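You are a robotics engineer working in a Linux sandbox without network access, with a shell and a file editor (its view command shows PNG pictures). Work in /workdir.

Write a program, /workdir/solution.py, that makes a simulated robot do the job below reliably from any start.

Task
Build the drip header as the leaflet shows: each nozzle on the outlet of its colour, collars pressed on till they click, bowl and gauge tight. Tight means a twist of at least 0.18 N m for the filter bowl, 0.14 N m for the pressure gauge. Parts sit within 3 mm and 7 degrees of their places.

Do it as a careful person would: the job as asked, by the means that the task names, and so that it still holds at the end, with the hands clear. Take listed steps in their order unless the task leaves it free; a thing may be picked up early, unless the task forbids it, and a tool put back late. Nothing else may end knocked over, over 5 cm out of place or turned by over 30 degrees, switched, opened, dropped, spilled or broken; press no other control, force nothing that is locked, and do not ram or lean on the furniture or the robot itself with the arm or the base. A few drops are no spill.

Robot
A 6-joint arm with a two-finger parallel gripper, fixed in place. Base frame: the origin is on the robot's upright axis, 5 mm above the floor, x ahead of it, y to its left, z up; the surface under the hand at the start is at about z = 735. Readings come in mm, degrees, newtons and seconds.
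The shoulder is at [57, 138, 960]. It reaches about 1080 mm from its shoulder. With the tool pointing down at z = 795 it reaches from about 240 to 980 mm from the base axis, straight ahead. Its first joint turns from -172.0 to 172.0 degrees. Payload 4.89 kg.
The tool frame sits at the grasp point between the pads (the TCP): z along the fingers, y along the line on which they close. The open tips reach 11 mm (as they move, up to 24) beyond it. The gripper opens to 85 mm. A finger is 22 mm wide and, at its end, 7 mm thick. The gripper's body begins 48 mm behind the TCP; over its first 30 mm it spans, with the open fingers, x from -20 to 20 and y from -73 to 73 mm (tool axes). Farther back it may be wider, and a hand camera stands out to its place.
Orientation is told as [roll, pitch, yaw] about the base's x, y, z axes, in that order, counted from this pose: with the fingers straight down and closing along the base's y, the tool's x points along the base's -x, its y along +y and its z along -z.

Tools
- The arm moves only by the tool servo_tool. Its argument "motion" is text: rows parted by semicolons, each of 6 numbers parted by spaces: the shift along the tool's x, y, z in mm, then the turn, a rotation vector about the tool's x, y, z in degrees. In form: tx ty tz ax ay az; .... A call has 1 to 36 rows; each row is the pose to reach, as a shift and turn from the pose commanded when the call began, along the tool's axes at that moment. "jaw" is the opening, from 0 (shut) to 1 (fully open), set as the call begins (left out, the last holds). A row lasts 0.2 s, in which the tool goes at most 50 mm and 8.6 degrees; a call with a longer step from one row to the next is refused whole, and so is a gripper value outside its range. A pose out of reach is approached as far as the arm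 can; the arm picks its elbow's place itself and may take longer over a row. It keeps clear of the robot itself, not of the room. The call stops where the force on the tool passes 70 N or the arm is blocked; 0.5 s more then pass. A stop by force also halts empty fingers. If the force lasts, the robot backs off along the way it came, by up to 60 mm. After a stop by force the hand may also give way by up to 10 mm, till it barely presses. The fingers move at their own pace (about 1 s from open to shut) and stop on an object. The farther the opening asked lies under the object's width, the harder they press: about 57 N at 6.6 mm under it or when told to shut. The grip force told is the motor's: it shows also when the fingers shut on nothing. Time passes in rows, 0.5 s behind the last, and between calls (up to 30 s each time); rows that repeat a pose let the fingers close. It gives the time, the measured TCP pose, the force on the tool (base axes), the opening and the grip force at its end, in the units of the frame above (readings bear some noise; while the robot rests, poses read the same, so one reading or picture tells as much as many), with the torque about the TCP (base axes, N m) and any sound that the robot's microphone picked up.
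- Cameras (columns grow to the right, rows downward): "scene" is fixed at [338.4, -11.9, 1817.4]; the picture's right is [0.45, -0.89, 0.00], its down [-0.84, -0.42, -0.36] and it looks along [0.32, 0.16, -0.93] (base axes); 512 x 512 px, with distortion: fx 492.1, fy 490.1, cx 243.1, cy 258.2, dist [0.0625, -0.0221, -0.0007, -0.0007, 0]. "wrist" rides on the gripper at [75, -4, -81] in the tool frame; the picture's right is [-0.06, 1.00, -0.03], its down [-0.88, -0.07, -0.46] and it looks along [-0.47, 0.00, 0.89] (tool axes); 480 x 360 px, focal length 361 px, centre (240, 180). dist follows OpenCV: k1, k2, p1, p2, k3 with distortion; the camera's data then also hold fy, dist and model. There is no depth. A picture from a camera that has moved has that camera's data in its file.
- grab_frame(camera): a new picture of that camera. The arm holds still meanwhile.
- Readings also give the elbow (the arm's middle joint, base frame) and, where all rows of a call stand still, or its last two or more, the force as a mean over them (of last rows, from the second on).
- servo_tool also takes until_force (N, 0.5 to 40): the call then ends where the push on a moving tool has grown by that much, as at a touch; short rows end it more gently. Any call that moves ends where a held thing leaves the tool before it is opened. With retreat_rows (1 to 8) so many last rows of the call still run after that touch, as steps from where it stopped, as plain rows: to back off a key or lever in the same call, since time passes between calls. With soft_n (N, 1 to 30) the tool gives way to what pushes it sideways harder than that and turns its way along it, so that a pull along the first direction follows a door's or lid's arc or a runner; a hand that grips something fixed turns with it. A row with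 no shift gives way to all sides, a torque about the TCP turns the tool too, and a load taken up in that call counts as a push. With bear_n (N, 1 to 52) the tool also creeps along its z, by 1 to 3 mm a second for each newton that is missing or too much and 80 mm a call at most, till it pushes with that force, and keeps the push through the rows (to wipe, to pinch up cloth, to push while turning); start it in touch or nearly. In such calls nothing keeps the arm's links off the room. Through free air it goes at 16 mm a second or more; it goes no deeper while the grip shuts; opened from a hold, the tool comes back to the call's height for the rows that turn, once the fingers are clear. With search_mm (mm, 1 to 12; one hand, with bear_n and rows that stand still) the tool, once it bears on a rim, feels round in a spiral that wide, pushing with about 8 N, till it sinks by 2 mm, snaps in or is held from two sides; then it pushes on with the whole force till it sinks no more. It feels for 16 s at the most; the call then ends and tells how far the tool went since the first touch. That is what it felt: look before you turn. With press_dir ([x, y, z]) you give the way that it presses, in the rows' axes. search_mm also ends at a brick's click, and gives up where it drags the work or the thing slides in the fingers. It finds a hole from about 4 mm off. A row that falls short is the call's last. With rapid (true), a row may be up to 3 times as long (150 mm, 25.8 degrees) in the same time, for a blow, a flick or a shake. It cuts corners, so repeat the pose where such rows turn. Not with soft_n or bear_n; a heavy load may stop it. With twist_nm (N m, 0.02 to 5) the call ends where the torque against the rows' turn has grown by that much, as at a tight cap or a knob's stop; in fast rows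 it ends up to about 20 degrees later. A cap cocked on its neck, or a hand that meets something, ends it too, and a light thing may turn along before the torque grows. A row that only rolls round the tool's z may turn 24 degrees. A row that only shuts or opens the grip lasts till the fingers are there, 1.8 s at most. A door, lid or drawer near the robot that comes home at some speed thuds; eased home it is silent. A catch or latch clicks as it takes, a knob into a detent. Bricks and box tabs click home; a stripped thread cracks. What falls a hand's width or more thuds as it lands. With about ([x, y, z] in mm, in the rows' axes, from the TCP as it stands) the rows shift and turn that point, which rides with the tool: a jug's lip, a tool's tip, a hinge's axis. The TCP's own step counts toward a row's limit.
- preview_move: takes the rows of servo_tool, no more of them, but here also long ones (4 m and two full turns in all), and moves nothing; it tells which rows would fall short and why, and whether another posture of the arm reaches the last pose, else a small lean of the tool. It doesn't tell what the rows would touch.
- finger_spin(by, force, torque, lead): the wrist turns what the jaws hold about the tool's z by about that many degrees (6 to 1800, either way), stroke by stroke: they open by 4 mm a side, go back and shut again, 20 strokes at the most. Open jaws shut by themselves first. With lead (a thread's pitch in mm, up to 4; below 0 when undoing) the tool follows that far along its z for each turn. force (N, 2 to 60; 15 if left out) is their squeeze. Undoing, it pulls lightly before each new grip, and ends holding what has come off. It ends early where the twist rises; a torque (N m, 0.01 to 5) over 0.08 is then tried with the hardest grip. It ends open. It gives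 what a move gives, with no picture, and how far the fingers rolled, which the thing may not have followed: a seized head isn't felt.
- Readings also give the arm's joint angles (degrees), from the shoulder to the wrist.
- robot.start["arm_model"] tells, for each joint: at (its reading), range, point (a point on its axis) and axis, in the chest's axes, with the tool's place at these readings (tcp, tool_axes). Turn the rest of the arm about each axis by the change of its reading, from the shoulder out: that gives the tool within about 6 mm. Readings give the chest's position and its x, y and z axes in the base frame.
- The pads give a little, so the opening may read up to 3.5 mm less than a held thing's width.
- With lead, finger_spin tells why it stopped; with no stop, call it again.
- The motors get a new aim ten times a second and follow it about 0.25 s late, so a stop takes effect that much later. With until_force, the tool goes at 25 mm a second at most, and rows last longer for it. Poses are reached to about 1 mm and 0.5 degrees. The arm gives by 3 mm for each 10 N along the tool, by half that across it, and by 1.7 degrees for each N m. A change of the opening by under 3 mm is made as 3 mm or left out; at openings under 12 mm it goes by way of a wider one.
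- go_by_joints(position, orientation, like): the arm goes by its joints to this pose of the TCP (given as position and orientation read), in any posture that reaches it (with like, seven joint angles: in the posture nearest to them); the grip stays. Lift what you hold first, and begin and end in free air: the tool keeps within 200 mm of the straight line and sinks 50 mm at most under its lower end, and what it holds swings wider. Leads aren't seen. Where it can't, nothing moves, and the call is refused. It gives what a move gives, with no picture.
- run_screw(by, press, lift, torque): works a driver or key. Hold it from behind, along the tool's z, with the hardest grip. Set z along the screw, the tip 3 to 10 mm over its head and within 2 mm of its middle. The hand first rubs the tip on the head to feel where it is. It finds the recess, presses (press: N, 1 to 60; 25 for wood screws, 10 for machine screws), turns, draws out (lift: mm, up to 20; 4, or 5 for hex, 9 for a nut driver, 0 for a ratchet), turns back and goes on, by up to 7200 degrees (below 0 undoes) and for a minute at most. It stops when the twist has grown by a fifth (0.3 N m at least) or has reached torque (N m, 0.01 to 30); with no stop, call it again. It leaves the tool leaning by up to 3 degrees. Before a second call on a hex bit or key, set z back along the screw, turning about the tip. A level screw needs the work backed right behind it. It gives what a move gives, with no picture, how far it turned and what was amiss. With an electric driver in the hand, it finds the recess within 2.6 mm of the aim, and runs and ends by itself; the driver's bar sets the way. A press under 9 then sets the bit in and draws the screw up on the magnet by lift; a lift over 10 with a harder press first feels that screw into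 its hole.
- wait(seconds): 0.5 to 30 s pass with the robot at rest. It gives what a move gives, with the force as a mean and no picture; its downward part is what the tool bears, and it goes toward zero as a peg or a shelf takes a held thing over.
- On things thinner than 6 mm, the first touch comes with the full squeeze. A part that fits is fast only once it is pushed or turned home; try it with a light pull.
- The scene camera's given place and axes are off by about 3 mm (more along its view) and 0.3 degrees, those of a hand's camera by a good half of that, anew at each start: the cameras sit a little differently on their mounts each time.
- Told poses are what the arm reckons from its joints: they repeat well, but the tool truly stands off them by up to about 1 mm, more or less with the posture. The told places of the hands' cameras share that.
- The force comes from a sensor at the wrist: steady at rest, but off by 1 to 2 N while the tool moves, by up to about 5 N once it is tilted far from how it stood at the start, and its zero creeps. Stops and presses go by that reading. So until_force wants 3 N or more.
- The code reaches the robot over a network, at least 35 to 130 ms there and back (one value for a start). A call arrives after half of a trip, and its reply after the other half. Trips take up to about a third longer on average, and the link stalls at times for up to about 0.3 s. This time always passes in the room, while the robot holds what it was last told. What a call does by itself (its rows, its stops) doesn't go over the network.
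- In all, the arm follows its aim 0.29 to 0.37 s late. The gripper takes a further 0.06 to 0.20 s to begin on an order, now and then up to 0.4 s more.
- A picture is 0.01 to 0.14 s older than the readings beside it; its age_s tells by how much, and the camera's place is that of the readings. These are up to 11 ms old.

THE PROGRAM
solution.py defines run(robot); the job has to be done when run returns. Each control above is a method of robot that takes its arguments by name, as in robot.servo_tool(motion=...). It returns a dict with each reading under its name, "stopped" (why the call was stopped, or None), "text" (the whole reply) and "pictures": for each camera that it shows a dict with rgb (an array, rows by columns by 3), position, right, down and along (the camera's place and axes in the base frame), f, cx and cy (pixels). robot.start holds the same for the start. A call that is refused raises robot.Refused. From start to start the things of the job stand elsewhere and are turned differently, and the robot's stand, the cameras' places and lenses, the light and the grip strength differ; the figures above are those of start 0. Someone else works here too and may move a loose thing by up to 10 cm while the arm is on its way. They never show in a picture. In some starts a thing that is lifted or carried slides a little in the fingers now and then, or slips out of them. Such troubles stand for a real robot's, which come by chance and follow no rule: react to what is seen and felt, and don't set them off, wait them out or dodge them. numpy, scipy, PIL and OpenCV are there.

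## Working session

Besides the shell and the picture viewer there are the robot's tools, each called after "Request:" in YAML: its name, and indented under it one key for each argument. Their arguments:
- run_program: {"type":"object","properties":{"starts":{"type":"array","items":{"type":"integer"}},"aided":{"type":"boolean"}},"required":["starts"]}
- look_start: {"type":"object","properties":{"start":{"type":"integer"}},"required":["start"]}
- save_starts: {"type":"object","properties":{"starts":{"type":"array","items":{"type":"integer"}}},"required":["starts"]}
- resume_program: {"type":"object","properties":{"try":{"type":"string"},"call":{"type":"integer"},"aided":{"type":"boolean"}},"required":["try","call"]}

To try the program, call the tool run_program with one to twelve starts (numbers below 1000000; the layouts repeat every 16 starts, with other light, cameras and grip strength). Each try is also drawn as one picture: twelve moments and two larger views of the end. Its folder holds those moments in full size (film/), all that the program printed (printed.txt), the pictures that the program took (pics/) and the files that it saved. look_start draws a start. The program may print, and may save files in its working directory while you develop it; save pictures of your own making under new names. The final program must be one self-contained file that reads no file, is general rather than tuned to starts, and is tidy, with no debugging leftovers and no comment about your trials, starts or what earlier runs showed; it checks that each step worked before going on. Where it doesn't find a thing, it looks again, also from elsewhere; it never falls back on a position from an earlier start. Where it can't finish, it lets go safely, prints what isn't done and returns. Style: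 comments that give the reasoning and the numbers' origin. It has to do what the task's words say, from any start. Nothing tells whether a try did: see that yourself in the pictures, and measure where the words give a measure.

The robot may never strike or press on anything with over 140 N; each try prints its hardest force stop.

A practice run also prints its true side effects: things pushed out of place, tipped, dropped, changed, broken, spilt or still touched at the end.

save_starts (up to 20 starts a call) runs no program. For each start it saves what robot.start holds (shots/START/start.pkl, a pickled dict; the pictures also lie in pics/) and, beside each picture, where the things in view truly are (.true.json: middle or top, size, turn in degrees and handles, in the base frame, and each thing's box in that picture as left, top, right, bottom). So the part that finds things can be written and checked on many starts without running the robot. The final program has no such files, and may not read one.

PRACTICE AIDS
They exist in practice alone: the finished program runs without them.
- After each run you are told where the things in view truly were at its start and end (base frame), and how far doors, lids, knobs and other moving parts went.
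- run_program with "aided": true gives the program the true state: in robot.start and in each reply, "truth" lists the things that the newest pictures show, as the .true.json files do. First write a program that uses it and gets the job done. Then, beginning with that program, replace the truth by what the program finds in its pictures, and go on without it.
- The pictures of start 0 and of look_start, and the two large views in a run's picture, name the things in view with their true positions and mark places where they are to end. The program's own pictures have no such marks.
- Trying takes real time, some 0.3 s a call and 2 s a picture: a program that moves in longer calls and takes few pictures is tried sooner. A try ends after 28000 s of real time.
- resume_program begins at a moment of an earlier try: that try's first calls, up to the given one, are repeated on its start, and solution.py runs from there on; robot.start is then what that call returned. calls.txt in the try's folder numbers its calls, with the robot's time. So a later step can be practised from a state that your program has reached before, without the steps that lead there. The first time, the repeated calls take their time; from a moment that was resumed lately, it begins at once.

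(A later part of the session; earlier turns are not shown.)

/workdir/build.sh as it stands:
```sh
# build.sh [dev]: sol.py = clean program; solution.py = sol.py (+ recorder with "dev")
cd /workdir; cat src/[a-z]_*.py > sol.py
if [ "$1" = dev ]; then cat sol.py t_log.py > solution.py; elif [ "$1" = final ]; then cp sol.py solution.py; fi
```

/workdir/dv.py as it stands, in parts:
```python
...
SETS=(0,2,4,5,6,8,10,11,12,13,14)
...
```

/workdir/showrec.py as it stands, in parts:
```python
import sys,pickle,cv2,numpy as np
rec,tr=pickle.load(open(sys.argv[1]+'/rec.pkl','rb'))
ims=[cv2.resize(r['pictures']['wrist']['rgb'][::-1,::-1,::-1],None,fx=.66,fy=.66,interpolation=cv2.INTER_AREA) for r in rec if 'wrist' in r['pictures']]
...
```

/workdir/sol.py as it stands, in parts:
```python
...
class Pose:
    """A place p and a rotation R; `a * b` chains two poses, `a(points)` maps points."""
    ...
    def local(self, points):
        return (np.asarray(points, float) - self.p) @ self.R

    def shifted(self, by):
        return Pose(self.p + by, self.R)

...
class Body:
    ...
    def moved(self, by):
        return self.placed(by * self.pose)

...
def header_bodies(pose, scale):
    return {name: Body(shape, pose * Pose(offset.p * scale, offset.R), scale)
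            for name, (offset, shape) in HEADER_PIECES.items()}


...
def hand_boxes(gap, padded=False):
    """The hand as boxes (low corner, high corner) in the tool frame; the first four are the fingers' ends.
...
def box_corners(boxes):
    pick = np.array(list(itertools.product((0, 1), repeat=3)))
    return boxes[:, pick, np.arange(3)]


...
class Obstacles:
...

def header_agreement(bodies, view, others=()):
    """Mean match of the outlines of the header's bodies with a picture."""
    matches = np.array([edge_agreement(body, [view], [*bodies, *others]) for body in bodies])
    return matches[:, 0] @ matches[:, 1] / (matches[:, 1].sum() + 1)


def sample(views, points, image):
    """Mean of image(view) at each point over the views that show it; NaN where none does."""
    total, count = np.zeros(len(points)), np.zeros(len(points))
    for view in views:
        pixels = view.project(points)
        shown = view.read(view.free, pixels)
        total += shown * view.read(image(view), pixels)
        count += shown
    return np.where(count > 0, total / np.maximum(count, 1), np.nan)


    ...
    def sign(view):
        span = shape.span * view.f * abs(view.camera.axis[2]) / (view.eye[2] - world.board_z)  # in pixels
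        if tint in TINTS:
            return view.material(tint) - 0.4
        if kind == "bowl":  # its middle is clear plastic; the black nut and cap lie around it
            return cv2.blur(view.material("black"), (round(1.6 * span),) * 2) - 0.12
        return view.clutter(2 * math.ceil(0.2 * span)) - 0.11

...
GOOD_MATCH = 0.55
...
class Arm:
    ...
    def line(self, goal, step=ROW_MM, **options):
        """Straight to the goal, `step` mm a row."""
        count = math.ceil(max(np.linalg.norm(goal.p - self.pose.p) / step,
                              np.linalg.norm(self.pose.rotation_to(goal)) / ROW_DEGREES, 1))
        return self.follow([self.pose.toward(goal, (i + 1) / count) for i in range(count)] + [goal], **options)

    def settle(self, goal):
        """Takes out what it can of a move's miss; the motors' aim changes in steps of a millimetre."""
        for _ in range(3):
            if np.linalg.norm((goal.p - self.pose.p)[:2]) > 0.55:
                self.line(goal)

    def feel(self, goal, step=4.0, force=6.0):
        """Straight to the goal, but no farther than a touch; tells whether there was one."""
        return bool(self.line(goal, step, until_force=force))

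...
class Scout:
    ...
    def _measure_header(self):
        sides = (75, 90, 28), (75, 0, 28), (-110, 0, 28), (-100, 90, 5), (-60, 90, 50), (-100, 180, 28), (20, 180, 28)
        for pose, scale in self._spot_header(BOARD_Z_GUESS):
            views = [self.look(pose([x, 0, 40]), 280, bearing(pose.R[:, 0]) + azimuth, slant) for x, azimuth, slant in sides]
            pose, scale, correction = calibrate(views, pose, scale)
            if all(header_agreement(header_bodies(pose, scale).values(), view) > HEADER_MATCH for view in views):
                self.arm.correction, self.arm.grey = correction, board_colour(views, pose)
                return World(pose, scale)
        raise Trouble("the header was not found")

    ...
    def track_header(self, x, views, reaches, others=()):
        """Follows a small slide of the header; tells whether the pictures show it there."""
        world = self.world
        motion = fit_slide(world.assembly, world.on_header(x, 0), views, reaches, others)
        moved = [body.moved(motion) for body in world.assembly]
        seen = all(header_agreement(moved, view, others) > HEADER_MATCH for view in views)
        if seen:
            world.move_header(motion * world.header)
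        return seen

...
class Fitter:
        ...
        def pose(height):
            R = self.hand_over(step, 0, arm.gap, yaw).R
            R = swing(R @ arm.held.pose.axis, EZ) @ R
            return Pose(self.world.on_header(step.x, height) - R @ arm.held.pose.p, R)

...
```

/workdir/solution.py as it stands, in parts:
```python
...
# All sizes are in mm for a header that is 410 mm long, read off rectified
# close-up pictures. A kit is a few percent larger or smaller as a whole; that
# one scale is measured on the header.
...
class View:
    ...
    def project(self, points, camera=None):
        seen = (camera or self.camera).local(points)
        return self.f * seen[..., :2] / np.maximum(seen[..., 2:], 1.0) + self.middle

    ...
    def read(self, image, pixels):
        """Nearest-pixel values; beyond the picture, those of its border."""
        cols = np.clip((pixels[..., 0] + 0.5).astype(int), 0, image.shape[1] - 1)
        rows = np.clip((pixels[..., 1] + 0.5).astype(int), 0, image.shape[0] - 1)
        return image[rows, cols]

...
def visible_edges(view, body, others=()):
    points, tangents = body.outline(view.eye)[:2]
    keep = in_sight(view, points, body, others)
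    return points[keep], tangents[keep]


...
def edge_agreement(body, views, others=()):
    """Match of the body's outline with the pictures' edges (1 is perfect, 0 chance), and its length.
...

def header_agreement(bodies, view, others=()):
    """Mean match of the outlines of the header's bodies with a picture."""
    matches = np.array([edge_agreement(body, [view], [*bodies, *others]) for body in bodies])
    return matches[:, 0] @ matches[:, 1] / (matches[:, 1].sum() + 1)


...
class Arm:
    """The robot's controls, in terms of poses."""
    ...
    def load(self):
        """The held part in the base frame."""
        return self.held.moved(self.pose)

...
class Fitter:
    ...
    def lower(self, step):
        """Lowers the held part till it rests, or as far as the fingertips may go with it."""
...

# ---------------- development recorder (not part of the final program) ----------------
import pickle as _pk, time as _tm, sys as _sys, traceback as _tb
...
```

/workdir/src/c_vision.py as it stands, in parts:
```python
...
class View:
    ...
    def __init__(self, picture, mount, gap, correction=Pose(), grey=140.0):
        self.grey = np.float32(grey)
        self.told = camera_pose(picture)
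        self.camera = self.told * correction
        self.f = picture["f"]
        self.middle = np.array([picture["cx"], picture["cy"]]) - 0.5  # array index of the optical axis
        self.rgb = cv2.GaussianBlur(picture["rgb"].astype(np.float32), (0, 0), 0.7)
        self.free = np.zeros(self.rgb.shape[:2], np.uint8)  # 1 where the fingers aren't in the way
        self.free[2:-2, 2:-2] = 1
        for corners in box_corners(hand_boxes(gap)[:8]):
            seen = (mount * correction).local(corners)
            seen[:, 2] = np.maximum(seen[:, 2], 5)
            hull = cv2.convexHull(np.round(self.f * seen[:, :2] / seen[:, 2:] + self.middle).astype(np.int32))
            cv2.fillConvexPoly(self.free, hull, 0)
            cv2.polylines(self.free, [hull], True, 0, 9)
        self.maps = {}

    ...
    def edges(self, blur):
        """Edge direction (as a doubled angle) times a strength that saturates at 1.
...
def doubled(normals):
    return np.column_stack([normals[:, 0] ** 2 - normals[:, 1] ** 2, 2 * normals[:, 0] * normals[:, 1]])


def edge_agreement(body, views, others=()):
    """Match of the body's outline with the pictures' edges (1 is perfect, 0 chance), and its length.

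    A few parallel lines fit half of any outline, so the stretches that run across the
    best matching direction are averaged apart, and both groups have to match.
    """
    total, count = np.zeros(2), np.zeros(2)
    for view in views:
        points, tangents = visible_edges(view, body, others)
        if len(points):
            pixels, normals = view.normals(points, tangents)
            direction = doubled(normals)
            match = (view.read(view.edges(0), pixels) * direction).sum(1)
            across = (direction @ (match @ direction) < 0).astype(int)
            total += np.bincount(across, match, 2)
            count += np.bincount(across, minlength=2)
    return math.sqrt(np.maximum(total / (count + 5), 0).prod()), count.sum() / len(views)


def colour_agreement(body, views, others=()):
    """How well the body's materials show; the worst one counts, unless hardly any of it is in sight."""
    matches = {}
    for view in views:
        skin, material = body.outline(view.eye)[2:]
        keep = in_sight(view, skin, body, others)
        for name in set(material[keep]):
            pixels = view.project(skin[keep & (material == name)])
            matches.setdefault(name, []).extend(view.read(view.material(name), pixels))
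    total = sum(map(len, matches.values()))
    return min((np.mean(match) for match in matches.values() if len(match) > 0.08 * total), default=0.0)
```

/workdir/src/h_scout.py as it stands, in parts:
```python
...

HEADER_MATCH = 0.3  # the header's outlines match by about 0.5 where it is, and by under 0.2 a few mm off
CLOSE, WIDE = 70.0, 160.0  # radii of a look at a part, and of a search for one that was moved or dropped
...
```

```bash
cd /workdir && ls runs/014_start10 && ls runs/014_start10/pics | head -8 && ls runs/014_start10/pics | wc -l && sed -n 44,75p runs/014_start10/log.txt | cut -c1-200; head -5 runs/014_start10/calls.txt | cut -c1-150; grep -c PIC runs/014_start10/log.txt; df -h /workdir | tail -1
```

```text
calls.txt
film
film.png
log.txt
pics
printed.txt
rec.pkl
solution.py
000_scene.json
000_scene.png
000_wrist.json
000_wrist.png
002_wrist.json
002_wrist.png
005_wrist.json
005_wrist.png
176
44 PIC survey/_sweep/look/view
45 fetch/locate/confirm/inspect/two_looks/look  t 77.2 [817.1, 5.8, 893.1] F [-0.5, 0.1, -0.2] Tz 0.01 gap 85.3 0.2 
46 PIC fetch/locate/confirm/inspect/two_looks/look/view
47 fetch/locate/confirm/inspect/two_looks/look  t 80.5 [824.1, -19.7, 893.8] F [-0.6, 0.5, -0.7] Tz -0.01 gap 85.3 0.0 
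48 PIC fetch/locate/confirm/inspect/two_looks/look/view
49 fetch/pick/jaw/stay {'jaw': 0.43} t 85.7 [824.1, -19.7, 893.7] F [-0.5, 0.5, -0.7] Tz -0.01 gap 36.9 0.0 
50 fetch/pick/travel  t 88.5 [834.9, -3.2, 849.8] F [-0.2, 0.4, -0.7] Tz -0.01 gap 36.9 0.0 
51 PIC fetch/pick/view
52 fetch/pick/settle  t 89.8 [834.8, -2.0, 851.1] F [-0.2, -0.1, -0.1] Tz 0.01 gap 36.9 0.0 
53 fetch/pick/settle  t 91.0 [835.9, -3.5, 850.1] F [-0.2, 0.3, -0.3] Tz 0.0 gap 36.9 0.1 
54 fetch/pick/settle  t 92.1 [835.0, -2.2, 850.5] F [-0.1, 0.2, -0.7] Tz -0.01 gap 36.9 0.1 
55 fetch/pick/feel {'until_force': 6.0} t 96.3 [835.3, -2.2, 805.1] F [-0.8, 0.0, -0.4] Tz 0.01 gap 36.9 0.0 
56 fetch/pick/shut_on/jaw/stay {'jaw': 0.25} t 98.3 [835.2, -2.2, 805.1] F [-0.6, 0.2, -0.4] Tz 0.01 gap 24.7 18.7 
57 PIC fetch/pick/view
58 fetch/pick/withdraw  t 100.4 [834.6, -2.1, 850.3] F [0.0, 0.4, -0.5] Tz -0.01 gap 24.7 18.2 
59 line_up/travel  t 105.2 [569.5, 221.1, 924.4] F [-0.1, 0.3, -0.4] Tz 0.0 gap 24.7 18.3 
60 line_up/travel  t 107.2 [554.3, 234.4, 898.9] F [-0.2, 0.1, -0.4] Tz 0.01 gap 24.7 18.8 
61 PIC line_up/view
## filter cartridge: the header is not where it was seen
62 free_hand/set_down/travel  t 112.2 [581.6, 4.8, 923.8] F [-1.0, 0.4, -0.7] Tz 0.0 gap 24.7 18.1 
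63 free_hand/set_down/travel  t 115.1 [589.4, -81.8, 820.5] F [-0.6, 0.3, -0.3] Tz 0.01 gap 24.7 18.7 
64 PIC free_hand/set_down/view
65 free_hand/set_down/sink/feel {'until_force': 4} t 118.9 [590.2, -81.1, 796.2] F [0.1, -0.4, 0.4] Tz 0.0 gap 24.7 18.5 stopped in row 15: the force on the tool changed by as much as was ask
66 free_hand/set_down/let_go/jaw/stay {'jaw': 0.43} t 120.3 [590.2, -81.1, 796.2] F [0.2, -0.2, 0.0] Tz 0.01 gap 37.2 0.1 
67 free_hand/set_down/withdraw  t 122.3 [589.7, -80.8, 841.1] F [-0.1, 0.3, -0.4] Tz -0.02 gap 37.2 0.0 
68 find_on_header/view_header/two_looks/look  t 126.0 [509.6, 225.3, 963.2] F [-0.4, 0.2, -0.9] Tz -0.01 gap 37.2 0.0 
69 find_on_header/view_header/two_looks/look/jaw/stay {'jaw': 1.0} t 127.6 [509.6, 225.3, 963.1] F [-0.8, 0.0, -0.9] Tz 0.0 gap 85.3 0.0 
70 PIC find_on_header/view_header/two_looks/look/view
71 find_on_header/view_header/two_looks/look  t 130.9 [554.4, 188.5, 963.2] F [-0.2, 0.0, 0.1] Tz 0.02 gap 85.3 0.0 
72 PIC find_on_header/view_header/two_looks/look/view
73 fetch/locate/confirm/inspect/two_looks/look  t 135.7 [571.2, -70.4, 884.0] F [-0.6, 0.3, -1.0] Tz 0.0 gap 85.3 0.0 
74 PIC fetch/locate/confirm/inspect/two_looks/look/view
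1 2.9 s servo_tool
2 3.0 s grab_frame
3 5.2 s servo_tool
4 5.4 s grab_frame
5 8.7 s servo_tool
86
/dev/vda        252G  1.8G   80G   3% /
```

```bash
cd /workdir && cat > rp.py <<'EOF'
"""Replay of a recorded try. R=Replay('runs/014_start10'); R.run(upto) runs that try's own solution.py on the recorded replies
and stops before call upto+1; R.m = its module, R.scout/R.arm/R.world/R.fitter its objects; R.view(n) = View of call n; R.truth(n)."""
import pickle,cv2,numpy as np,importlib.util,glob,sys,gc,os
np.set_printoptions(precision=2,suppress=True,linewidth=170)
class Stop(BaseException): pass
class Replay:
    class Refused(Exception): pass
    def __init__(s,d,code=None):
        s.d=d=glob.glob(f'/workdir/runs/{d}*')[0] if not os.path.isdir(d) else d
        s.rec=pickle.load(open(d+'/rec.pkl','rb'))
        src=open(code or d+'/solution.py').read().split('# ---------------- development recorder')[0]
        import types; s.m=types.ModuleType('solm'); sys.modules['solm']=s.m; exec(compile(src,'solm','exec'),s.m.__dict__)
        s.start=s.reply(0); s.n=0; s.views={}
        for c in ('Arm','Scout','Handler','Fitter'):
            def wrap(c):
                K=getattr(s.m,c); o=K.__init__
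                def init(self,*a,**k): setattr(s,c.lower(),self); o(self,*a,**k)
                K.__init__=init
            wrap(c)
        ov=s.m.Arm.view
        def view(self):
            v=ov(self); v.n=s.n; s.views[s.n]=v
            for k in [k for k in s.views if k<s.n-120]: del s.views[k]
            return v
        s.m.Arm.view=view
    def hook(s,cls,name,after):
        K=getattr(s.m,cls) if cls else s.m; o=getattr(K,name)
        def f(*a,**k):
            r=o(*a,**k); after(r,*a,**k); return r
        setattr(K,name,f)
    @property
    def world(s): return s.scout.world
    def reply(s,n):
        d=dict(s.rec[n][2]); d['pictures']={k:dict(p,rgb=cv2.imread(f'{s.d}/pics/{n:03d}_{k}.png')[:,:,::-1].copy()) for k,p in d['pictures'].items()}
        return d
    def truth(s,n,word=''): return [t for t in s.rec[n][2].get('truth',[]) if word in t['name']]
    def call(s,name):
        if s.n>=s.upto or s.n+1>=len(s.rec): raise Stop
        s.n+=1
        if s.rec[s.n][0]!=name: print('DIVERGED at',s.n); raise Stop
        return s.reply(s.n)
    def servo_tool(s,**k): return s.call('servo_tool')
    def grab_frame(s,**k): return s.call('grab_frame')
    def run(s,upto=1e9,quiet=True):
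        s.upto=upto
        def stop(*a): raise Stop
        if quiet: s.m.print=lambda *a,**k:None
        try: s.m.run(s)
        except Stop: pass
        return s
    def draw(s,view,bodies,k=2,others=(),box=None,col=(255,0,255)):
        im=cv2.resize(np.clip(view.rgb[:,:,::-1],0,255).astype(np.uint8),None,fx=k,fy=k,interpolation=cv2.INTER_CUBIC)
        im[cv2.resize(view.free,None,fx=k,fy=k,interpolation=0)==0]//=np.array([1,2,1],np.uint8)
        for b in bodies:
            P,_=s.m.visible_edges(view,b,[*bodies,*others])
            for u in (view.project(P)+.5)*k-.5: cv2.circle(im,tuple(int(round(x)) for x in u),1,col,-1)
        if box is not None:
            c,w=box; u=((view.project(c)+.5)*k).astype(int); w=int(w*k)
            im=np.pad(im,((2*w,2*w),(2*w,2*w),(0,0))); u=np.clip(u,-w,np.array(im.shape[1::-1])-3*w)+2*w; im=im[u[1]-w:u[1]+w,u[0]-w:u[0]+w]
        return im[::-1,::-1].copy()
def grid(ims,cols,size=None):
    if size: ims=[cv2.resize(i,(size,size),interpolation=cv2.INTER_AREA) for i in ims]
    ims=list(ims)
    while len(ims)%cols: ims.append(ims[0]*0)
    return np.vstack([np.hstack(ims[i:i+cols]) for i in range(0,len(ims),cols)])
EOF
cat > x1.py <<'EOF'
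from rp import *
R=Replay('014'); ims=[]
def h(r,bodies,view,others=()):
    if R.n>50:
        print(R.n,round(r,2),[tuple(np.round(R.m.edge_agreement(b,[view],[*bodies,*others]),2)) for b in bodies if R.m.edge_agreement(b,[view],[*bodies,*others])[1]>0][:4])
        ims.append(R.draw(view,[*bodies,*others]))
R.hook(None,'header_agreement',h)
R.run(72)
cv2.imwrite('v/a.png',grid(ims[:2],2))
EOF
python x1.py | sed 's/np.float64//g'
```

```text
[ WARN:0@0.347] global loadsave.cpp:275 findDecoder imread_('/workdir/runs/014_start10/pics/004_wrist.png'): can't open/read file: check file path/integrity
Traceback (most recent call last):
  File "/workdir/x1.py", line 8, in <module>
    R.run(72)
    ~~~~~^^^^
  File "/workdir/rp.py", line 48, in run
    try: s.m.run(s)
         ~~~~~~~^^^
  File "solm", line 1934, in run
  File "solm", line 1467, in survey
  File "solm", line 1454, in _measure_header
  File "solm", line 1437, in look
  File "/workdir/rp.py", line 22, in view
    v=ov(self); v.n=s.n; s.views[s.n]=v
  File "solm", line 1137, in view
  File "/workdir/rp.py", line 43, in grab_frame
    def grab_frame(s,**k): return s.call('grab_frame')
                                  ~~~~~~^^^^^^^^^^^^^^
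  File "/workdir/rp.py", line 41, in call
    return s.reply(s.n)
           ~~~~~~~^^^^^
  File "/workdir/rp.py", line 34, in reply
    d=dict(s.rec[n][2]); d['pictures']={k:dict(p,rgb=cv2.imread(f'{s.d}/pics/{n:03d}_{k}.png')[:,:,::-1].copy()) for k,p in d['pictures'].items()}
                                                     ~~~~~~~~~~~~~~~~~~~~~~~~~~~~~~~~~~~~~~~~~^^^^^^^^^^
TypeError: 'NoneType' object is not subscriptable
```

View /workdir/v/a.png

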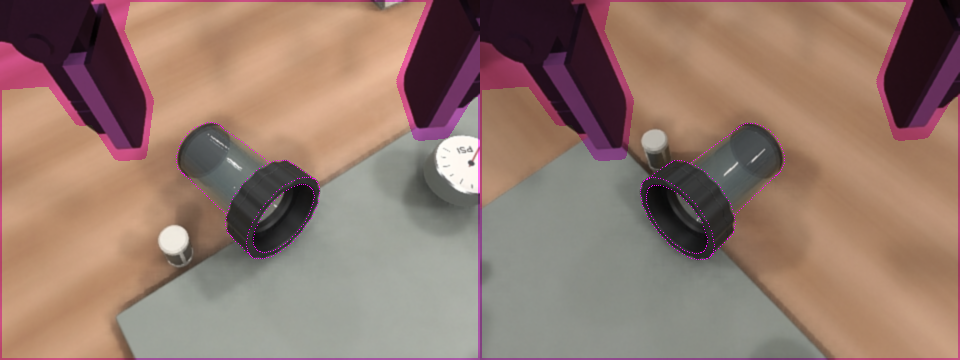

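```bash
cd /workdir && ls runs/014_start10/pics | grep png | tr '\n' ' ' | cut -c1-400; sed -i 's/def reply(s,n):/def reply(s,n):\n        if not hasattr(s,"files"): s.files=dict(zip([i for i,r in enumerate(s.rec) if "wrist" in r[2]["pictures"]],sorted(glob.glob(s.d+"\/pics\/*_wrist.png"),key=lambda f:int(os.path.basename(f).split("_")[0]))))/; s/cv2.imread(f.{s.d}\/pics\/{n:03d}_{k}.png.)/cv2.imread(s.files[n].replace("wrist",k))/' rp.py && python x1.py | sed 's/np.float64//g'
```

```text
000_scene.png 000_wrist.png 002_wrist.png 005_wrist.png 007_wrist.png 010_wrist.png 012_wrist.png 015_wrist.png 017_wrist.png 020_wrist.png 022_wrist.png 025_wrist.png 027_wrist.png 029_wrist.png 032_wrist.png 034_wrist.png 036_wrist.png 039_wrist.png 041_wrist.png 043_wrist.png 046_wrist.png 048_wrist.png 050_wrist.png 053_wrist.png 056_wrist.png 058_wrist.png 062_wrist.png 070_wrist.png 075_wris
61 0.29 [((0.59), (96.0)), ((0.2), (51.0)), ((0.0), (83.0))]
72 0.47 [((0.66), (127.0)), ((0.46), (47.0)), ((0.0), (207.0)), ((0.73), (135.0))]
72 0.42 [((0.56), (127.0)), ((0.45), (51.0)), ((0.0), (146.0)), ((0.72), (135.0))]
```

View /workdir/v/a.png

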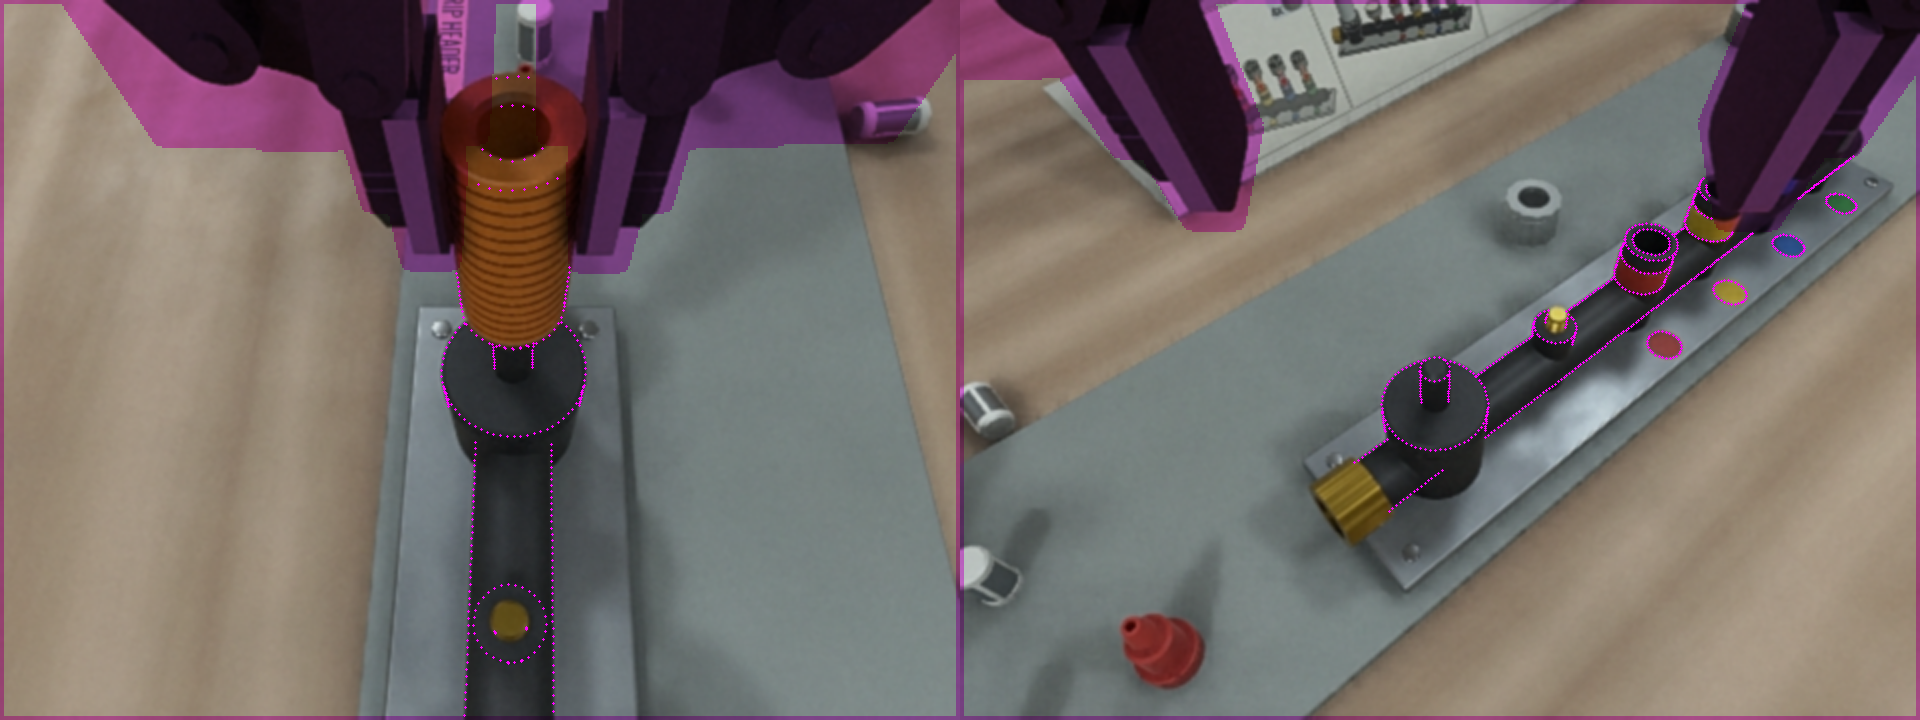

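```bash
cd /workdir && python - <<'EOF'
p='src/c_vision.py'; s=open(p).read()
s=s.replace('''        for corners in box_corners(hand_boxes(gap)[:8]):
            seen = (mount * correction).local(corners)
''','''        for corners in box_corners(hand_boxes(gap)[:8]):
            # Only near the palm do the links reach in between the pads.
            corners[:, 1] += np.sign(corners[:, 1].sum()) * 10 * ((np.abs(corners[:, 1]) < gap / 2) & (corners[:, 2] > -50))
            seen = (mount * correction).local(corners)
''')
old=s[s.index('def edge_agreement('):s.index('def colour_agreement(')]
new='''def edge_agreement(bodies, views, others=()):
    """Match of the bodies' outline with the pictures' edges (1 is perfect, 0 chance), and its length.

    A few parallel lines fit half of any outline, so the stretches that run across the
    best matching direction are averaged apart, and both groups have to match.
    """
    total, count = np.zeros(2), np.zeros(2)
    for view in views:
        points, tangents = map(np.vstack, zip(*(visible_edges(view, body, [*bodies, *others]) for body in bodies)))
        if len(points):
            pixels, normals = view.normals(points, tangents)
            direction = doubled(normals)
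            match = (view.read(view.edges(0), pixels) * direction).sum(1)
            across = (direction @ (match @ direction) < 0).astype(int)
            total += np.bincount(across, match, 2)
            count += np.bincount(across, minlength=2)
    return math.sqrt(np.maximum(total / (count + 5), 0).prod()), count.sum() / len(views)


'''
s=s.replace(old,new); open(p,'w').write(s)
p='src/e_find.py'; s=open(p).read()
s=s.replace(s[s.index('def header_agreement('):s.index('def sample(')],'')
s=s.replace('edge_agreement(body, views','edge_agreement([body], views'); open(p,'w').write(s)
import re
for p in ('src/i_handle.py','src/j_job.py'):
    s=open(p).read(); s=re.sub(r'edge_agreement\((\w+),',r'edge_agreement([\1],',s); open(p,'w').write(s)
p='src/h_scout.py'; s=open(p).read()
s=s.replace('header_agreement(header_bodies(pose, scale).values(), view) >','edge_agreement(header_bodies(pose, scale).values(), [view])[0] >')
s=s.replace('header_agreement(moved, view, others) >','edge_agreement(moved, [view], others)[0] >')
open(p,'w').write(s)
p='src/f_arm.py'; s=open(p).read()
old=s[s.index('    def settle('):s.index('    def feel(')]
s=s.replace(old,'''    def settle(self, goal):
        """Takes out what it can of a move's miss; the motors' aim changes in steps of a millimetre."""
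        for _ in range(2):
            miss = (goal.p - self.pose.p) * [1, 1, 0]
            if np.abs(miss).max() > 0.6:
                self.line(self.pose.shifted(np.sign(miss) * (np.abs(miss) > 0.6) * (np.abs(miss) - 0.2)))

''')
open(p,'w').write(s)
EOF
sh build.sh dev; cat > e12.py <<'EOF'
from dv import *
for i in SETS[:6]:
    V,H,s,parts,rec=load(i); B=list(header_bodies(H,s).values())
    print(i,*[np.array([edge_agreement([b.moved(Pose(H.R@d)) for b in B],[v])[0] for v in V['cal']]) for d in ([0,0,0],[3,0,0],[0,3,0])])
EOF
python e12.py
cat > x1.py <<'EOF'
from rp import *
import sol
R=Replay('014'); R.run(61); v=R.views[61]
for d in ([0,0,0],[2,0,0],[4,0,0],[20,0,0],[0,2,0],[0,4,0]): print(d,sol.edge_agreement([b.moved(R.m.Pose(R.world.header.R@d)) for b in R.world.assembly],[v],[R.arm.load]))
EOF
python x1.py
```

```text
0 [0.76 0.86 0.78 0.74 0.74 0.73 0.82] [0.29 0.45 0.42 0.38 0.32 0.1  0.51] [0.28 0.3  0.25 0.2  0.27 0.4  0.28]
2 [0.76 0.85 0.77 0.72 0.72 0.73 0.78] [0.26 0.4  0.39 0.38 0.29 0.14 0.43] [0.24 0.24 0.22 0.18 0.22 0.28 0.21]
4 [0.76 0.85 0.77 0.71 0.72 0.73 0.77] [0.3  0.48 0.44 0.37 0.34 0.12 0.49] [0.29 0.3  0.27 0.22 0.27 0.38 0.26]
5 [0.79 0.88 0.81 0.74 0.77 0.74 0.84] [0.3  0.44 0.43 0.42 0.34 0.17 0.51] [0.3  0.29 0.26 0.21 0.26 0.31 0.26]
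6 [0.71 0.82 0.76 0.68 0.73 0.69 0.76] [0.34 0.53 0.5  0.54 0.44 0.21 0.61] [0.35 0.35 0.3  0.29 0.29 0.42 0.35]
8 [0.71 0.83 0.74 0.65 0.72 0.68 0.75] [0.32 0.57 0.5  0.53 0.43 0.18 0.59] [0.34 0.37 0.31 0.26 0.3  0.42 0.36]
[0, 0, 0] (0.507784833692329, np.float64(230.0))
[2, 0, 0] (0.0, np.float64(236.0))
[4, 0, 0] (0.11906468453979936, np.float64(237.0))
[20, 0, 0] (0.0, np.float64(234.0))
[0, 2, 0] (0.13091139166554375, np.float64(230.0))
[0, 4, 0] (0.061211727959251894, np.float64(234.0))
```

```bash
cd /workdir && python - <<'EOF'
p='src/h_scout.py'; s=open(p).read()
s=s.replace("HEADER_MATCH = 0.3  # the header's outlines match by about 0.5 where it is, and by under 0.2 a few mm off","HEADER_MATCH = 0.3  # black on black in the hand's shadow, the header's outline still matches by about 0.5")
s=s.replace('header_bodies(pose, scale).values(), [view])[0] > HEADER_MATCH','header_bodies(pose, scale).values(), [view])[0] > GOOD_MATCH')
open(p,'w').write(s)
EOF
sh build.sh dev
```

```text
(no output)
```

Request:
run_program:
  starts: [10,0,5]
  aided: true

```text
start 10: the program ran to its end; ended at 1302 s after 664 calls; force stops 0; side effects: none; picture: runs/015_start10/film.png
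truly, at the start (base frame, mm): filter cartridge middle [835.0, -4.0, 776.0], turned -62.0 degrees; mesh strainer middle [495.0, 412.0, 761.0], turned 123.0 degrees; red drip nozzle middle [470.0, 335.0, 770.0], turned -92.0 degrees; mesh strainer middle [435.0, 382.0, 761.0], turned 44.0 degrees; yellow drip nozzle middle [692.0, -188.0, 761.0], turned 147.0 degrees; mesh strainer middle [581.0, 456.0, 746.0], turned -43.0 degrees; blue drip nozzle middle [898.0, -76.0, 770.0], turned 13.0 degrees; mesh strainer middle [501.0, 508.0, 761.0], turned 169.0 degrees; green drip nozzle middle [831.0, -152.0, 770.0], turned 145.0 degrees; filter bowl middle [483.0, 459.0, 785.0], turned 66.0 degrees; pressure gauge middle [317.0, 440.0, 752.0], turned -161.0 degrees; locking collar middle [714.0, 181.0, 759.0], turned 154.0 degrees; locking collar middle [949.0, -220.0, 750.0], turned 120.0 degrees; locking collar middle [928.0, 0.0, 759.0], turned -171.0 degrees; locking collar middle [1002.0, -38.0, 755.0], turned 93.0 degrees
truly, at the end (base frame, mm): filter cartridge middle [556.0, 234.0, 834.0], turned 69.0 degrees; red drip nozzle middle [642.0, 136.0, 834.0], turned -1.0 degrees; yellow drip nozzle middle [677.0, 94.0, 834.0], turned -62.0 degrees; blue drip nozzle middle [713.0, 52.0, 834.0], turned 154.0 degrees; green drip nozzle middle [749.0, 11.0, 834.0], turned -74.0 degrees; filter bowl middle [557.0, 234.0, 832.0], turned -29.0 degrees; pressure gauge middle [602.0, 181.0, 811.0], turned -166.0 degrees; locking collar middle [677.0, 94.0, 815.0], turned -73.0 degrees; locking collar middle [641.0, 135.0, 815.0], turned -122.0 degrees; locking collar middle [713.0, 52.0, 815.0], turned -41.0 degrees; locking collar middle [749.0, 11.0, 815.0], turned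 161.0 degrees; drip header pipe middle [648.0, 127.0, 788.0], turned -49.0 degrees; drip header board middle [686.0, 156.0, 743.0], turned -49.0 degrees
664 The header is built.
664 real 1291 cpu 59

start 0: the program ran to its end; ended at 1648 s after 822 calls; force stops 0; side effects: none; picture: runs/015_start0/film.png
truly, at the start (base frame, mm): filter cartridge middle [945.0, -11.0, 775.0], turned -12.0 degrees; mesh strainer middle [457.0, 486.0, 759.0], turned 162.0 degrees; red drip nozzle middle [760.0, -196.0, 745.0], turned 122.0 degrees; mesh strainer middle [588.0, 356.0, 759.0], turned 27.0 degrees; yellow drip nozzle middle [699.0, -94.0, 760.0], turned -57.0 degrees; mesh strainer middle [505.0, 314.0, 759.0], turned 107.0 degrees; blue drip nozzle middle [540.0, 421.0, 769.0], turned -2.0 degrees; mesh strainer middle [605.0, 527.0, 743.0], turned -53.0 degrees; green drip nozzle middle [754.0, -168.0, 760.0], turned -126.0 degrees; filter bowl middle [495.0, 374.0, 769.0], turned 1.0 degrees; pressure gauge middle [515.0, 575.0, 750.0], turned -135.0 degrees; locking collar middle [824.0, 84.0, 757.0], turned 140.0 degrees; locking collar middle [933.0, -210.0, 757.0], turned 34.0 degrees; locking collar middle [1014.0, -128.0, 757.0], turned 43.0 degrees; locking collar middle [899.0, -13.0, 757.0], turned 174.0 degrees; drip header pipe middle [674.0, 135.0, 788.0], turned -55.0 degrees
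truly, at the end (base frame, mm): filter cartridge middle [592.0, 263.0, 839.0], turned 112.0 degrees; red drip nozzle middle [673.0, 145.0, 839.0], turned -152.0 degrees; yellow drip nozzle middle [708.0, 95.0, 839.0], turned 77.0 degrees; blue drip nozzle middle [742.0, 44.0, 839.0], turned 83.0 degrees; green drip nozzle middle [776.0, -6.0, 839.0], turned 34.0 degrees; filter bowl middle [592.0, 263.0, 837.0], turned -157.0 degrees; pressure gauge middle [635.0, 200.0, 814.0], turned -180.0 degrees; locking collar middle [742.0, 44.0, 818.0], turned -99.0 degrees; locking collar middle [707.0, 94.0, 818.0], turned 172.0 degrees; locking collar middle [776.0, -6.0, 818.0], turned 156.0 degrees; locking collar middle [673.0, 144.0, 818.0], turned -66.0 degrees; drip header pipe middle [680.0, 135.0, 788.0], turned -56.0 degrees; drip header board middle [718.0, 160.0, 739.0], turned -56.0 degrees
457 red nozzle: the arm was stopped on its way: stopped in row 5: the held thing left the tool; the commanded pose is now the measured one
665 collar on the yellow outlet: the arm was stopped on its way: stopped in row 3: the held thing left the tool; the commanded pose is now the measured one
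682 collar on the yellow outlet: the arm was stopped on its way: stopped in row 3: the held thing left the tool; the commanded pose is now the measured one
730 collar on the blue outlet: the arm was stopped on its way: stopped in row 3: the held thing left the tool; the commanded pose is now the measured one
747 collar on the blue outlet: the arm was stopped on its way: stopped in row 4: the held thing left the tool; the commanded pose is now the measured one
822 The header is built.
822 real 1670 cpu 69

start 5: the program ran to its end; ended at 1320 s after 627 calls; force stops 0; side effects: none; picture: runs/015_start5/film.png
truly, at the start (base frame, mm): filter cartridge middle [329.0, 466.0, 774.0], turned 119.0 degrees; mesh strainer middle [292.0, 559.0, 759.0], turned 24.0 degrees; red drip nozzle middle [603.0, 51.0, 759.0], turned 128.0 degrees; mesh strainer middle [248.0, 563.0, 750.0], turned 109.0 degrees; yellow drip nozzle middle [644.0, 82.0, 759.0], turned -59.0 degrees; mesh strainer middle [417.0, 651.0, 750.0], turned -135.0 degrees; blue drip nozzle middle [817.0, 87.0, 768.0], turned -59.0 degrees; mesh strainer middle [366.0, 400.0, 750.0], turned 138.0 degrees; green drip nozzle middle [860.0, -47.0, 768.0], turned 119.0 degrees; filter bowl middle [463.0, 622.0, 765.0], turned 54.0 degrees; pressure gauge middle [504.0, 483.0, 758.0], turned 111.0 degrees; locking collar middle [792.0, 207.0, 756.0], turned 163.0 degrees; locking collar middle [980.0, 71.0, 756.0], turned 166.0 degrees; locking collar middle [905.0, 142.0, 756.0], turned -11.0 degrees; locking collar middle [917.0, 12.0, 756.0], turned 134.0 degrees; drip header pipe middle [590.0, 273.0, 788.0], turned -43.0 degrees
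truly, at the end (base frame, mm): filter cartridge middle [481.0, 379.0, 837.0], turned -164.0 degrees; red drip nozzle middle [584.0, 281.0, 837.0], turned -105.0 degrees; yellow drip nozzle middle [628.0, 240.0, 837.0], turned 68.0 degrees; blue drip nozzle middle [671.0, 199.0, 837.0], turned 66.0 degrees; green drip nozzle middle [714.0, 157.0, 837.0], turned -93.0 degrees; filter bowl middle [481.0, 379.0, 835.0], turned 96.0 degrees; pressure gauge middle [536.0, 327.0, 813.0], turned 70.0 degrees; locking collar middle [714.0, 157.0, 817.0], turned -60.0 degrees; locking collar middle [627.0, 240.0, 817.0], turned -72.0 degrees; locking collar middle [671.0, 199.0, 817.0], turned 117.0 degrees; locking collar middle [584.0, 281.0, 817.0], turned -90.0 degrees; drip header pipe middle [592.0, 273.0, 788.0], turned -44.0 degrees; drip header board middle [626.0, 305.0, 739.0], turned -43.0 degrees
627 The header is built.
627 real 1294 cpu 56
```

View /workdir/runs/015_start0/film.png

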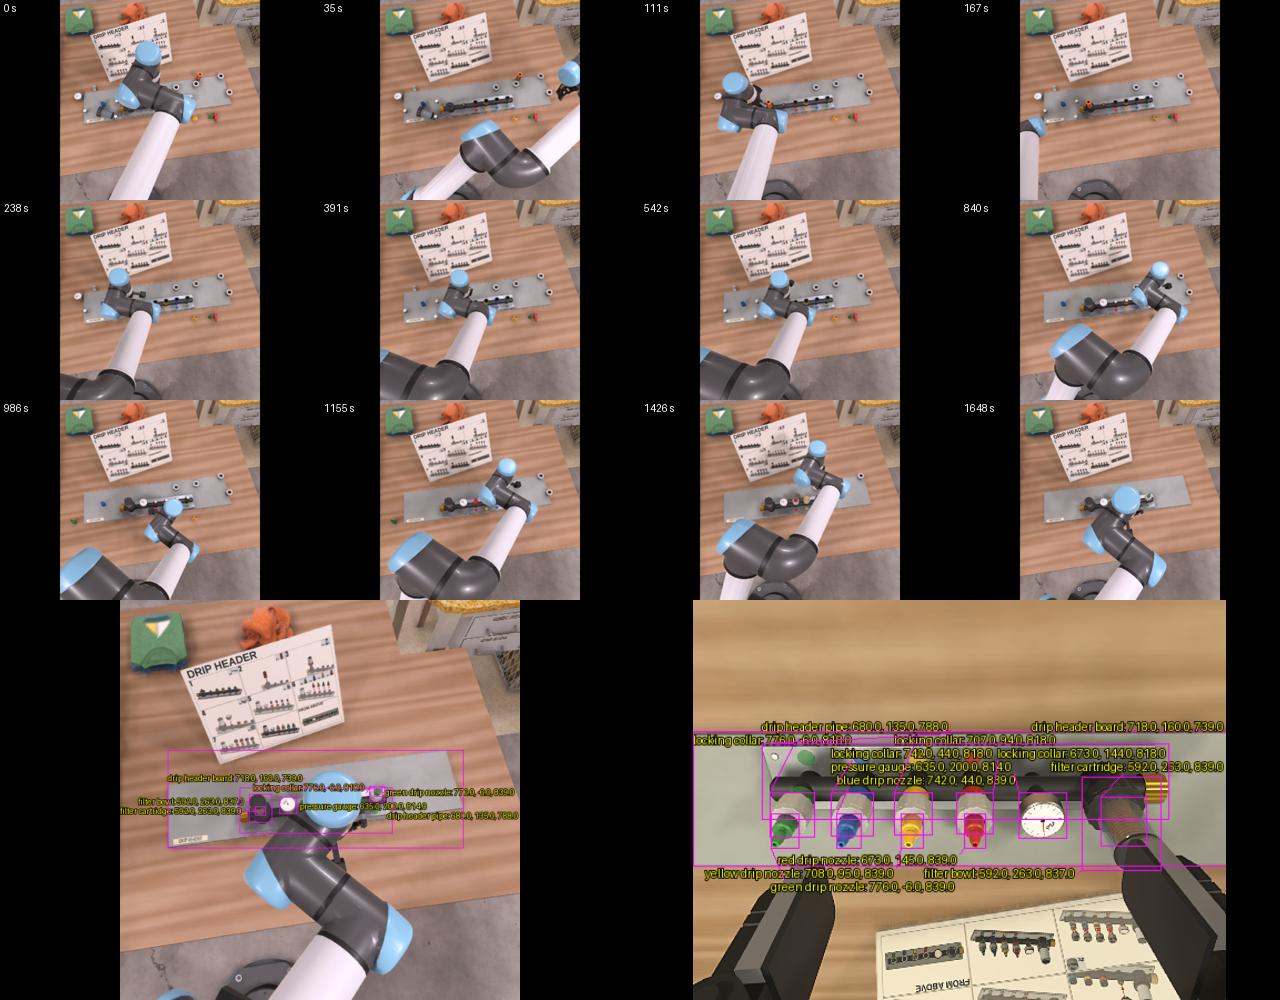

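```bash
cd /workdir; grep -E "lower|screw |tighten" runs/015_start0/log.txt | head -62 | sed "s/stopped in //; s/'//g" | cut -c1-175
```

```text
61 lower/sink/feel {until_force: 5.0} t 102.8 [586.0, 263.1, 868.4] F [-0.1, -0.2, 0.3] Tz 0.01 gap 27.2 19.4 
62 lower/sink/feel {until_force: 5.0} t 103.9 [586.9, 263.5, 868.3] F [-0.4, -1.1, 2.6] Tz 0.02 gap 27.2 19.6 
106 lower/sink/feel {until_force: 5.0} t 196.2 [587.1, 263.2, 925.3] F [-0.3, 0.1, 0.0] Tz -0.01 gap 42.2 21.7 
107 lower/sink/feel {until_force: 5.0} t 200.8 [586.2, 263.4, 884.7] F [0.0, 0.1, -0.3] Tz 0.0 gap 42.2 21.3 
108 lower/sink/feel {until_force: 5.0} t 202.7 [586.3, 263.7, 876.0] F [-0.2, 0.0, 0.4] Tz 0.0 gap 42.2 21.1 row 6: the force on the tool changed by as much as was aske
109 screw {bear_n: 8, twist_nm: 0.08} t 210.7 [586.8, 263.2, 874.9] F [-1.2, -1.5, 7.1] Tz 0.02 gap 42.2 21.4 
117 screw {bear_n: 8, twist_nm: 0.08} t 230.5 [586.4, 264.0, 870.2] F [-0.3, -0.7, 7.1] Tz 0.03 gap 41.9 19.8 
124 screw {bear_n: 8, twist_nm: 0.08} t 249.5 [586.9, 263.7, 870.4] F [-2.5, 2.5, 7.1] Tz 0.02 gap 41.6 17.0 
131 screw {bear_n: 8, twist_nm: 0.08} t 268.4 [587.0, 263.5, 870.5] F [1.4, 1.3, 6.5] Tz 0.03 gap 42.2 21.3 
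140 screw {bear_n: 8, twist_nm: 0.08} t 291.9 [587.1, 263.2, 870.9] F [2.0, -1.9, 8.3] Tz 0.03 gap 42.2 21.2 
147 screw {bear_n: 8, twist_nm: 0.08} t 311.3 [587.2, 263.4, 870.9] F [-0.2, -0.4, 0.5] Tz -0.1 gap 41.9 18.7 row 26: the torque grew by the amount asked; the commanded 
152 screw/tighten/jaw/stay {jaw: 0.0} t 321.0 [587.0, 263.1, 871.2] F [-0.1, 0.3, -0.1] Tz -0.02 gap 41.9 53.5 
153 screw/tighten {bear_n: 16} t 322.3 [587.1, 263.2, 871.1] F [-4.7, -0.8, 18.9] Tz 0.11 gap 41.9 53.7 
154 screw/tighten {bear_n: 16} t 323.6 [587.2, 263.2, 871.1] F [-4.0, -1.4, 15.4] Tz 0.12 gap 41.9 53.8 
155 screw/tighten {bear_n: 16} t 324.9 [587.2, 263.3, 871.1] F [-3.5, -0.6, 15.6] Tz 0.13 gap 41.9 54.1 
156 screw/tighten {bear_n: 16} t 326.3 [587.3, 263.3, 871.1] F [-3.6, -0.9, 16.0] Tz 0.16 gap 41.9 53.9 
157 screw/tighten {bear_n: 16} t 327.6 [587.3, 263.3, 871.0] F [-3.9, -0.6, 15.7] Tz 0.17 gap 41.9 53.4 
158 screw/tighten {bear_n: 16} t 328.9 [587.4, 263.4, 871.0] F [-3.4, -0.7, 17.9] Tz 0.18 gap 41.9 54.5 
159 screw/tighten {bear_n: 24} t 330.2 [587.4, 263.4, 871.0] F [-2.6, -0.2, 24.5] Tz 0.2 gap 41.9 53.6 
160 screw/tighten {bear_n: 24} t 331.5 [587.4, 263.4, 871.0] F [-2.5, -0.2, 22.2] Tz 0.22 gap 41.9 53.5 
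161 screw/tighten {bear_n: 24} t 332.8 [587.5, 263.4, 870.9] F [-2.3, 0.1, 24.6] Tz 0.24 gap 41.9 53.7 
162 screw/tighten {bear_n: 24} t 334.1 [587.5, 263.4, 870.9] F [-2.7, 0.2, 22.2] Tz 0.23 gap 41.6 53.9 
163 screw/tighten {bear_n: 32} t 335.4 [587.6, 263.5, 870.9] F [-4.1, 0.1, 31.2] Tz 0.24 gap 41.6 53.7 
164 screw/tighten {bear_n: 32} t 336.8 [587.6, 263.5, 870.7] F [-3.9, -0.6, 31.5] Tz 0.54 gap 41.6 53.7 
188 lower/sink/feel {until_force: 5.0} t 383.3 [631.1, 200.4, 840.8] F [0.2, 0.3, 0.0] Tz 0.0 gap 44.5 22.1 row 11: the force on the tool changed by as much as was ask
189 screw {bear_n: 8, twist_nm: 0.08} t 390.9 [630.9, 200.1, 840.4] F [-1.6, 0.2, 7.0] Tz 0.04 gap 44.5 21.5 
195 screw {bear_n: 8, twist_nm: 0.08} t 405.4 [631.2, 200.3, 833.0] F [-5.2, -1.2, 7.2] Tz 0.02 gap 44.2 16.5 
201 screw {bear_n: 8, twist_nm: 0.08} t 419.4 [631.4, 200.4, 833.3] F [0.1, 1.6, 8.5] Tz 0.01 gap 44.8 21.6 
207 screw {bear_n: 8, twist_nm: 0.08} t 433.3 [631.5, 200.6, 833.5] F [-2.9, -0.9, 8.4] Tz 0.01 gap 44.2 19.8 
213 screw {bear_n: 8, twist_nm: 0.08} t 447.4 [631.7, 200.3, 833.2] F [-2.2, -0.3, 7.2] Tz 0.01 gap 44.8 22.1 
219 screw {bear_n: 8, twist_nm: 0.08} t 462.4 [631.4, 200.8, 832.3] F [0.3, 1.1, 6.1] Tz 0.03 gap 44.2 16.7 
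226 screw {bear_n: 8, twist_nm: 0.08} t 477.5 [631.8, 200.8, 832.3] F [-0.6, 1.0, 5.8] Tz 0.02 gap 44.5 21.5 
233 screw {bear_n: 8, twist_nm: 0.08} t 492.5 [631.8, 200.6, 831.6] F [0.9, 0.6, 5.4] Tz 0.02 gap 44.5 19.9 
239 screw {bear_n: 8, twist_nm: 0.08} t 506.0 [631.6, 200.8, 831.9] F [1.0, 1.9, 9.2] Tz 0.03 gap 44.5 19.8 
245 screw {bear_n: 8, twist_nm: 0.08} t 519.5 [631.4, 200.6, 833.4] F [-0.2, 0.5, 8.3] Tz 0.02 gap 44.8 21.7 
251 screw {bear_n: 8, twist_nm: 0.08} t 533.8 [631.6, 200.8, 833.2] F [0.0, 0.8, 8.2] Tz 0.03 gap 44.2 17.1 
257 screw {bear_n: 8, twist_nm: 0.08} t 547.0 [631.5, 200.2, 833.2] F [0.8, 0.5, 6.9] Tz 0.02 gap 44.8 24.6 
263 screw {bear_n: 8, twist_nm: 0.08} t 558.6 [630.9, 200.7, 833.8] F [-0.4, 0.0, 0.2] Tz -0.09 gap 44.2 16.8 row 8: the torque grew by the amount asked; the commanded p
268 screw/tighten/jaw/stay {jaw: 0.0} t 565.4 [630.9, 200.3, 834.1] F [0.0, 0.5, -0.1] Tz -0.01 gap 44.8 54.2 
269 screw/tighten {bear_n: 16} t 566.7 [631.0, 200.3, 834.0] F [-4.8, -0.2, 15.8] Tz 0.1 gap 44.8 54.7 
270 screw/tighten {bear_n: 16} t 568.0 [631.0, 200.4, 834.0] F [-4.1, -0.2, 16.0] Tz 0.11 gap 44.8 54.9 
271 screw/tighten {bear_n: 16} t 569.4 [631.1, 200.4, 834.0] F [-4.5, -0.2, 15.4] Tz 0.14 gap 44.8 54.6 
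272 screw/tighten {bear_n: 16} t 570.7 [631.1, 200.5, 834.0] F [-3.9, 0.5, 15.6] Tz 0.16 gap 44.8 54.6 
273 screw/tighten {bear_n: 16} t 572.0 [631.2, 200.4, 834.0] F [-4.3, -0.1, 16.2] Tz 0.14 gap 44.8 54.2 
274 screw/tighten {bear_n: 24} t 573.3 [631.2, 200.5, 834.0] F [-5.5, -0.6, 22.9] Tz 0.17 gap 44.8 54.5 
275 screw/tighten {bear_n: 24} t 574.6 [631.0, 200.5, 834.0] F [-5.8, -0.6, 25.0] Tz 0.19 gap 44.8 54.8 
276 screw/tighten {bear_n: 24} t 575.9 [631.1, 200.5, 834.0] F [-6.4, -1.2, 24.8] Tz 0.2 gap 44.8 55.2 
277 screw/tighten {bear_n: 24} t 577.2 [631.2, 200.5, 834.0] F [-6.1, -0.6, 25.0] Tz 0.19 gap 44.8 54.5 
278 screw/tighten {bear_n: 32} t 578.6 [631.4, 200.6, 833.8] F [-8.0, -0.8, 32.1] Tz 0.22 gap 44.8 55.1 
303 lower/sink/feel {until_force: 5.0} t 626.3 [670.2, 144.9, 839.6] F [0.1, 0.2, 0.0] Tz 0.0 gap 17.6 20.4 
331 lower/sink/feel {until_force: 5.0} t 680.7 [704.5, 94.6, 839.1] F [0.1, 0.3, 0.0] Tz 0.01 gap 17.6 20.9 
359 lower/sink/feel {until_force: 5.0} t 736.2 [737.8, 44.9, 839.1] F [0.7, -2.8, 0.7] Tz 0.02 gap 17.6 20.6 
404 lower/sink/feel {until_force: 5.0} t 826.8 [773.1, -6.4, 851.6] F [-0.5, 0.5, 0.8] Tz 0.01 gap 17.6 21.5 row 12: the force on the tool changed by as much as was ask
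405 lower/stay {bear_n: 8} t 828.5 [772.8, -6.7, 847.7] F [-2.0, 2.3, 0.5] Tz 0.01 gap 17.6 20.7 
406 lower/sink/feel {until_force: 5.0} t 830.4 [773.0, -6.5, 839.9] F [-1.7, 1.8, 1.2] Tz 0.0 gap 17.6 21.0 
524 lower/sink/feel {until_force: 5.0} t 1066.6 [670.5, 144.1, 853.2] F [0.0, 0.2, 3.7] Tz 0.01 gap 19.2 21.5 
548 lower/sink/feel {until_force: 5.0} t 1115.0 [705.3, 94.6, 853.9] F [-0.4, -0.2, 1.1] Tz 0.01 gap 19.2 21.4 row 14: the force on the tool changed by as much as was ask
572 lower/sink/feel {until_force: 5.0} t 1159.4 [738.8, 44.9, 854.4] F [-0.4, -0.5, 4.4] Tz 0.0 gap 19.2 24.0 
600 lower/sink/feel {until_force: 5.0} t 1212.4 [772.4, -6.4, 853.8] F [-1.0, -0.2, 4.4] Tz 0.02 gap 19.2 21.5 
624 lower/sink/feel {until_force: 5.0} t 1259.8 [670.7, 144.9, 870.0] F [0.2, -0.4, 0.4] Tz 0.01 gap 35.8 21.6 
625 lower/sink/feel {until_force: 5.0} t 1262.7 [670.9, 144.6, 853.6] F [0.0, -0.2, -0.1] Tz -0.01 gap 35.8 21.7 row 11: the force on the tool changed by as much as was ask
626 lower/stay {bear_n: 8} t 1264.4 [670.6, 145.2, 839.0] F [-0.2, -0.6, 0.3] Tz 0.0 gap 35.8 21.5 
```

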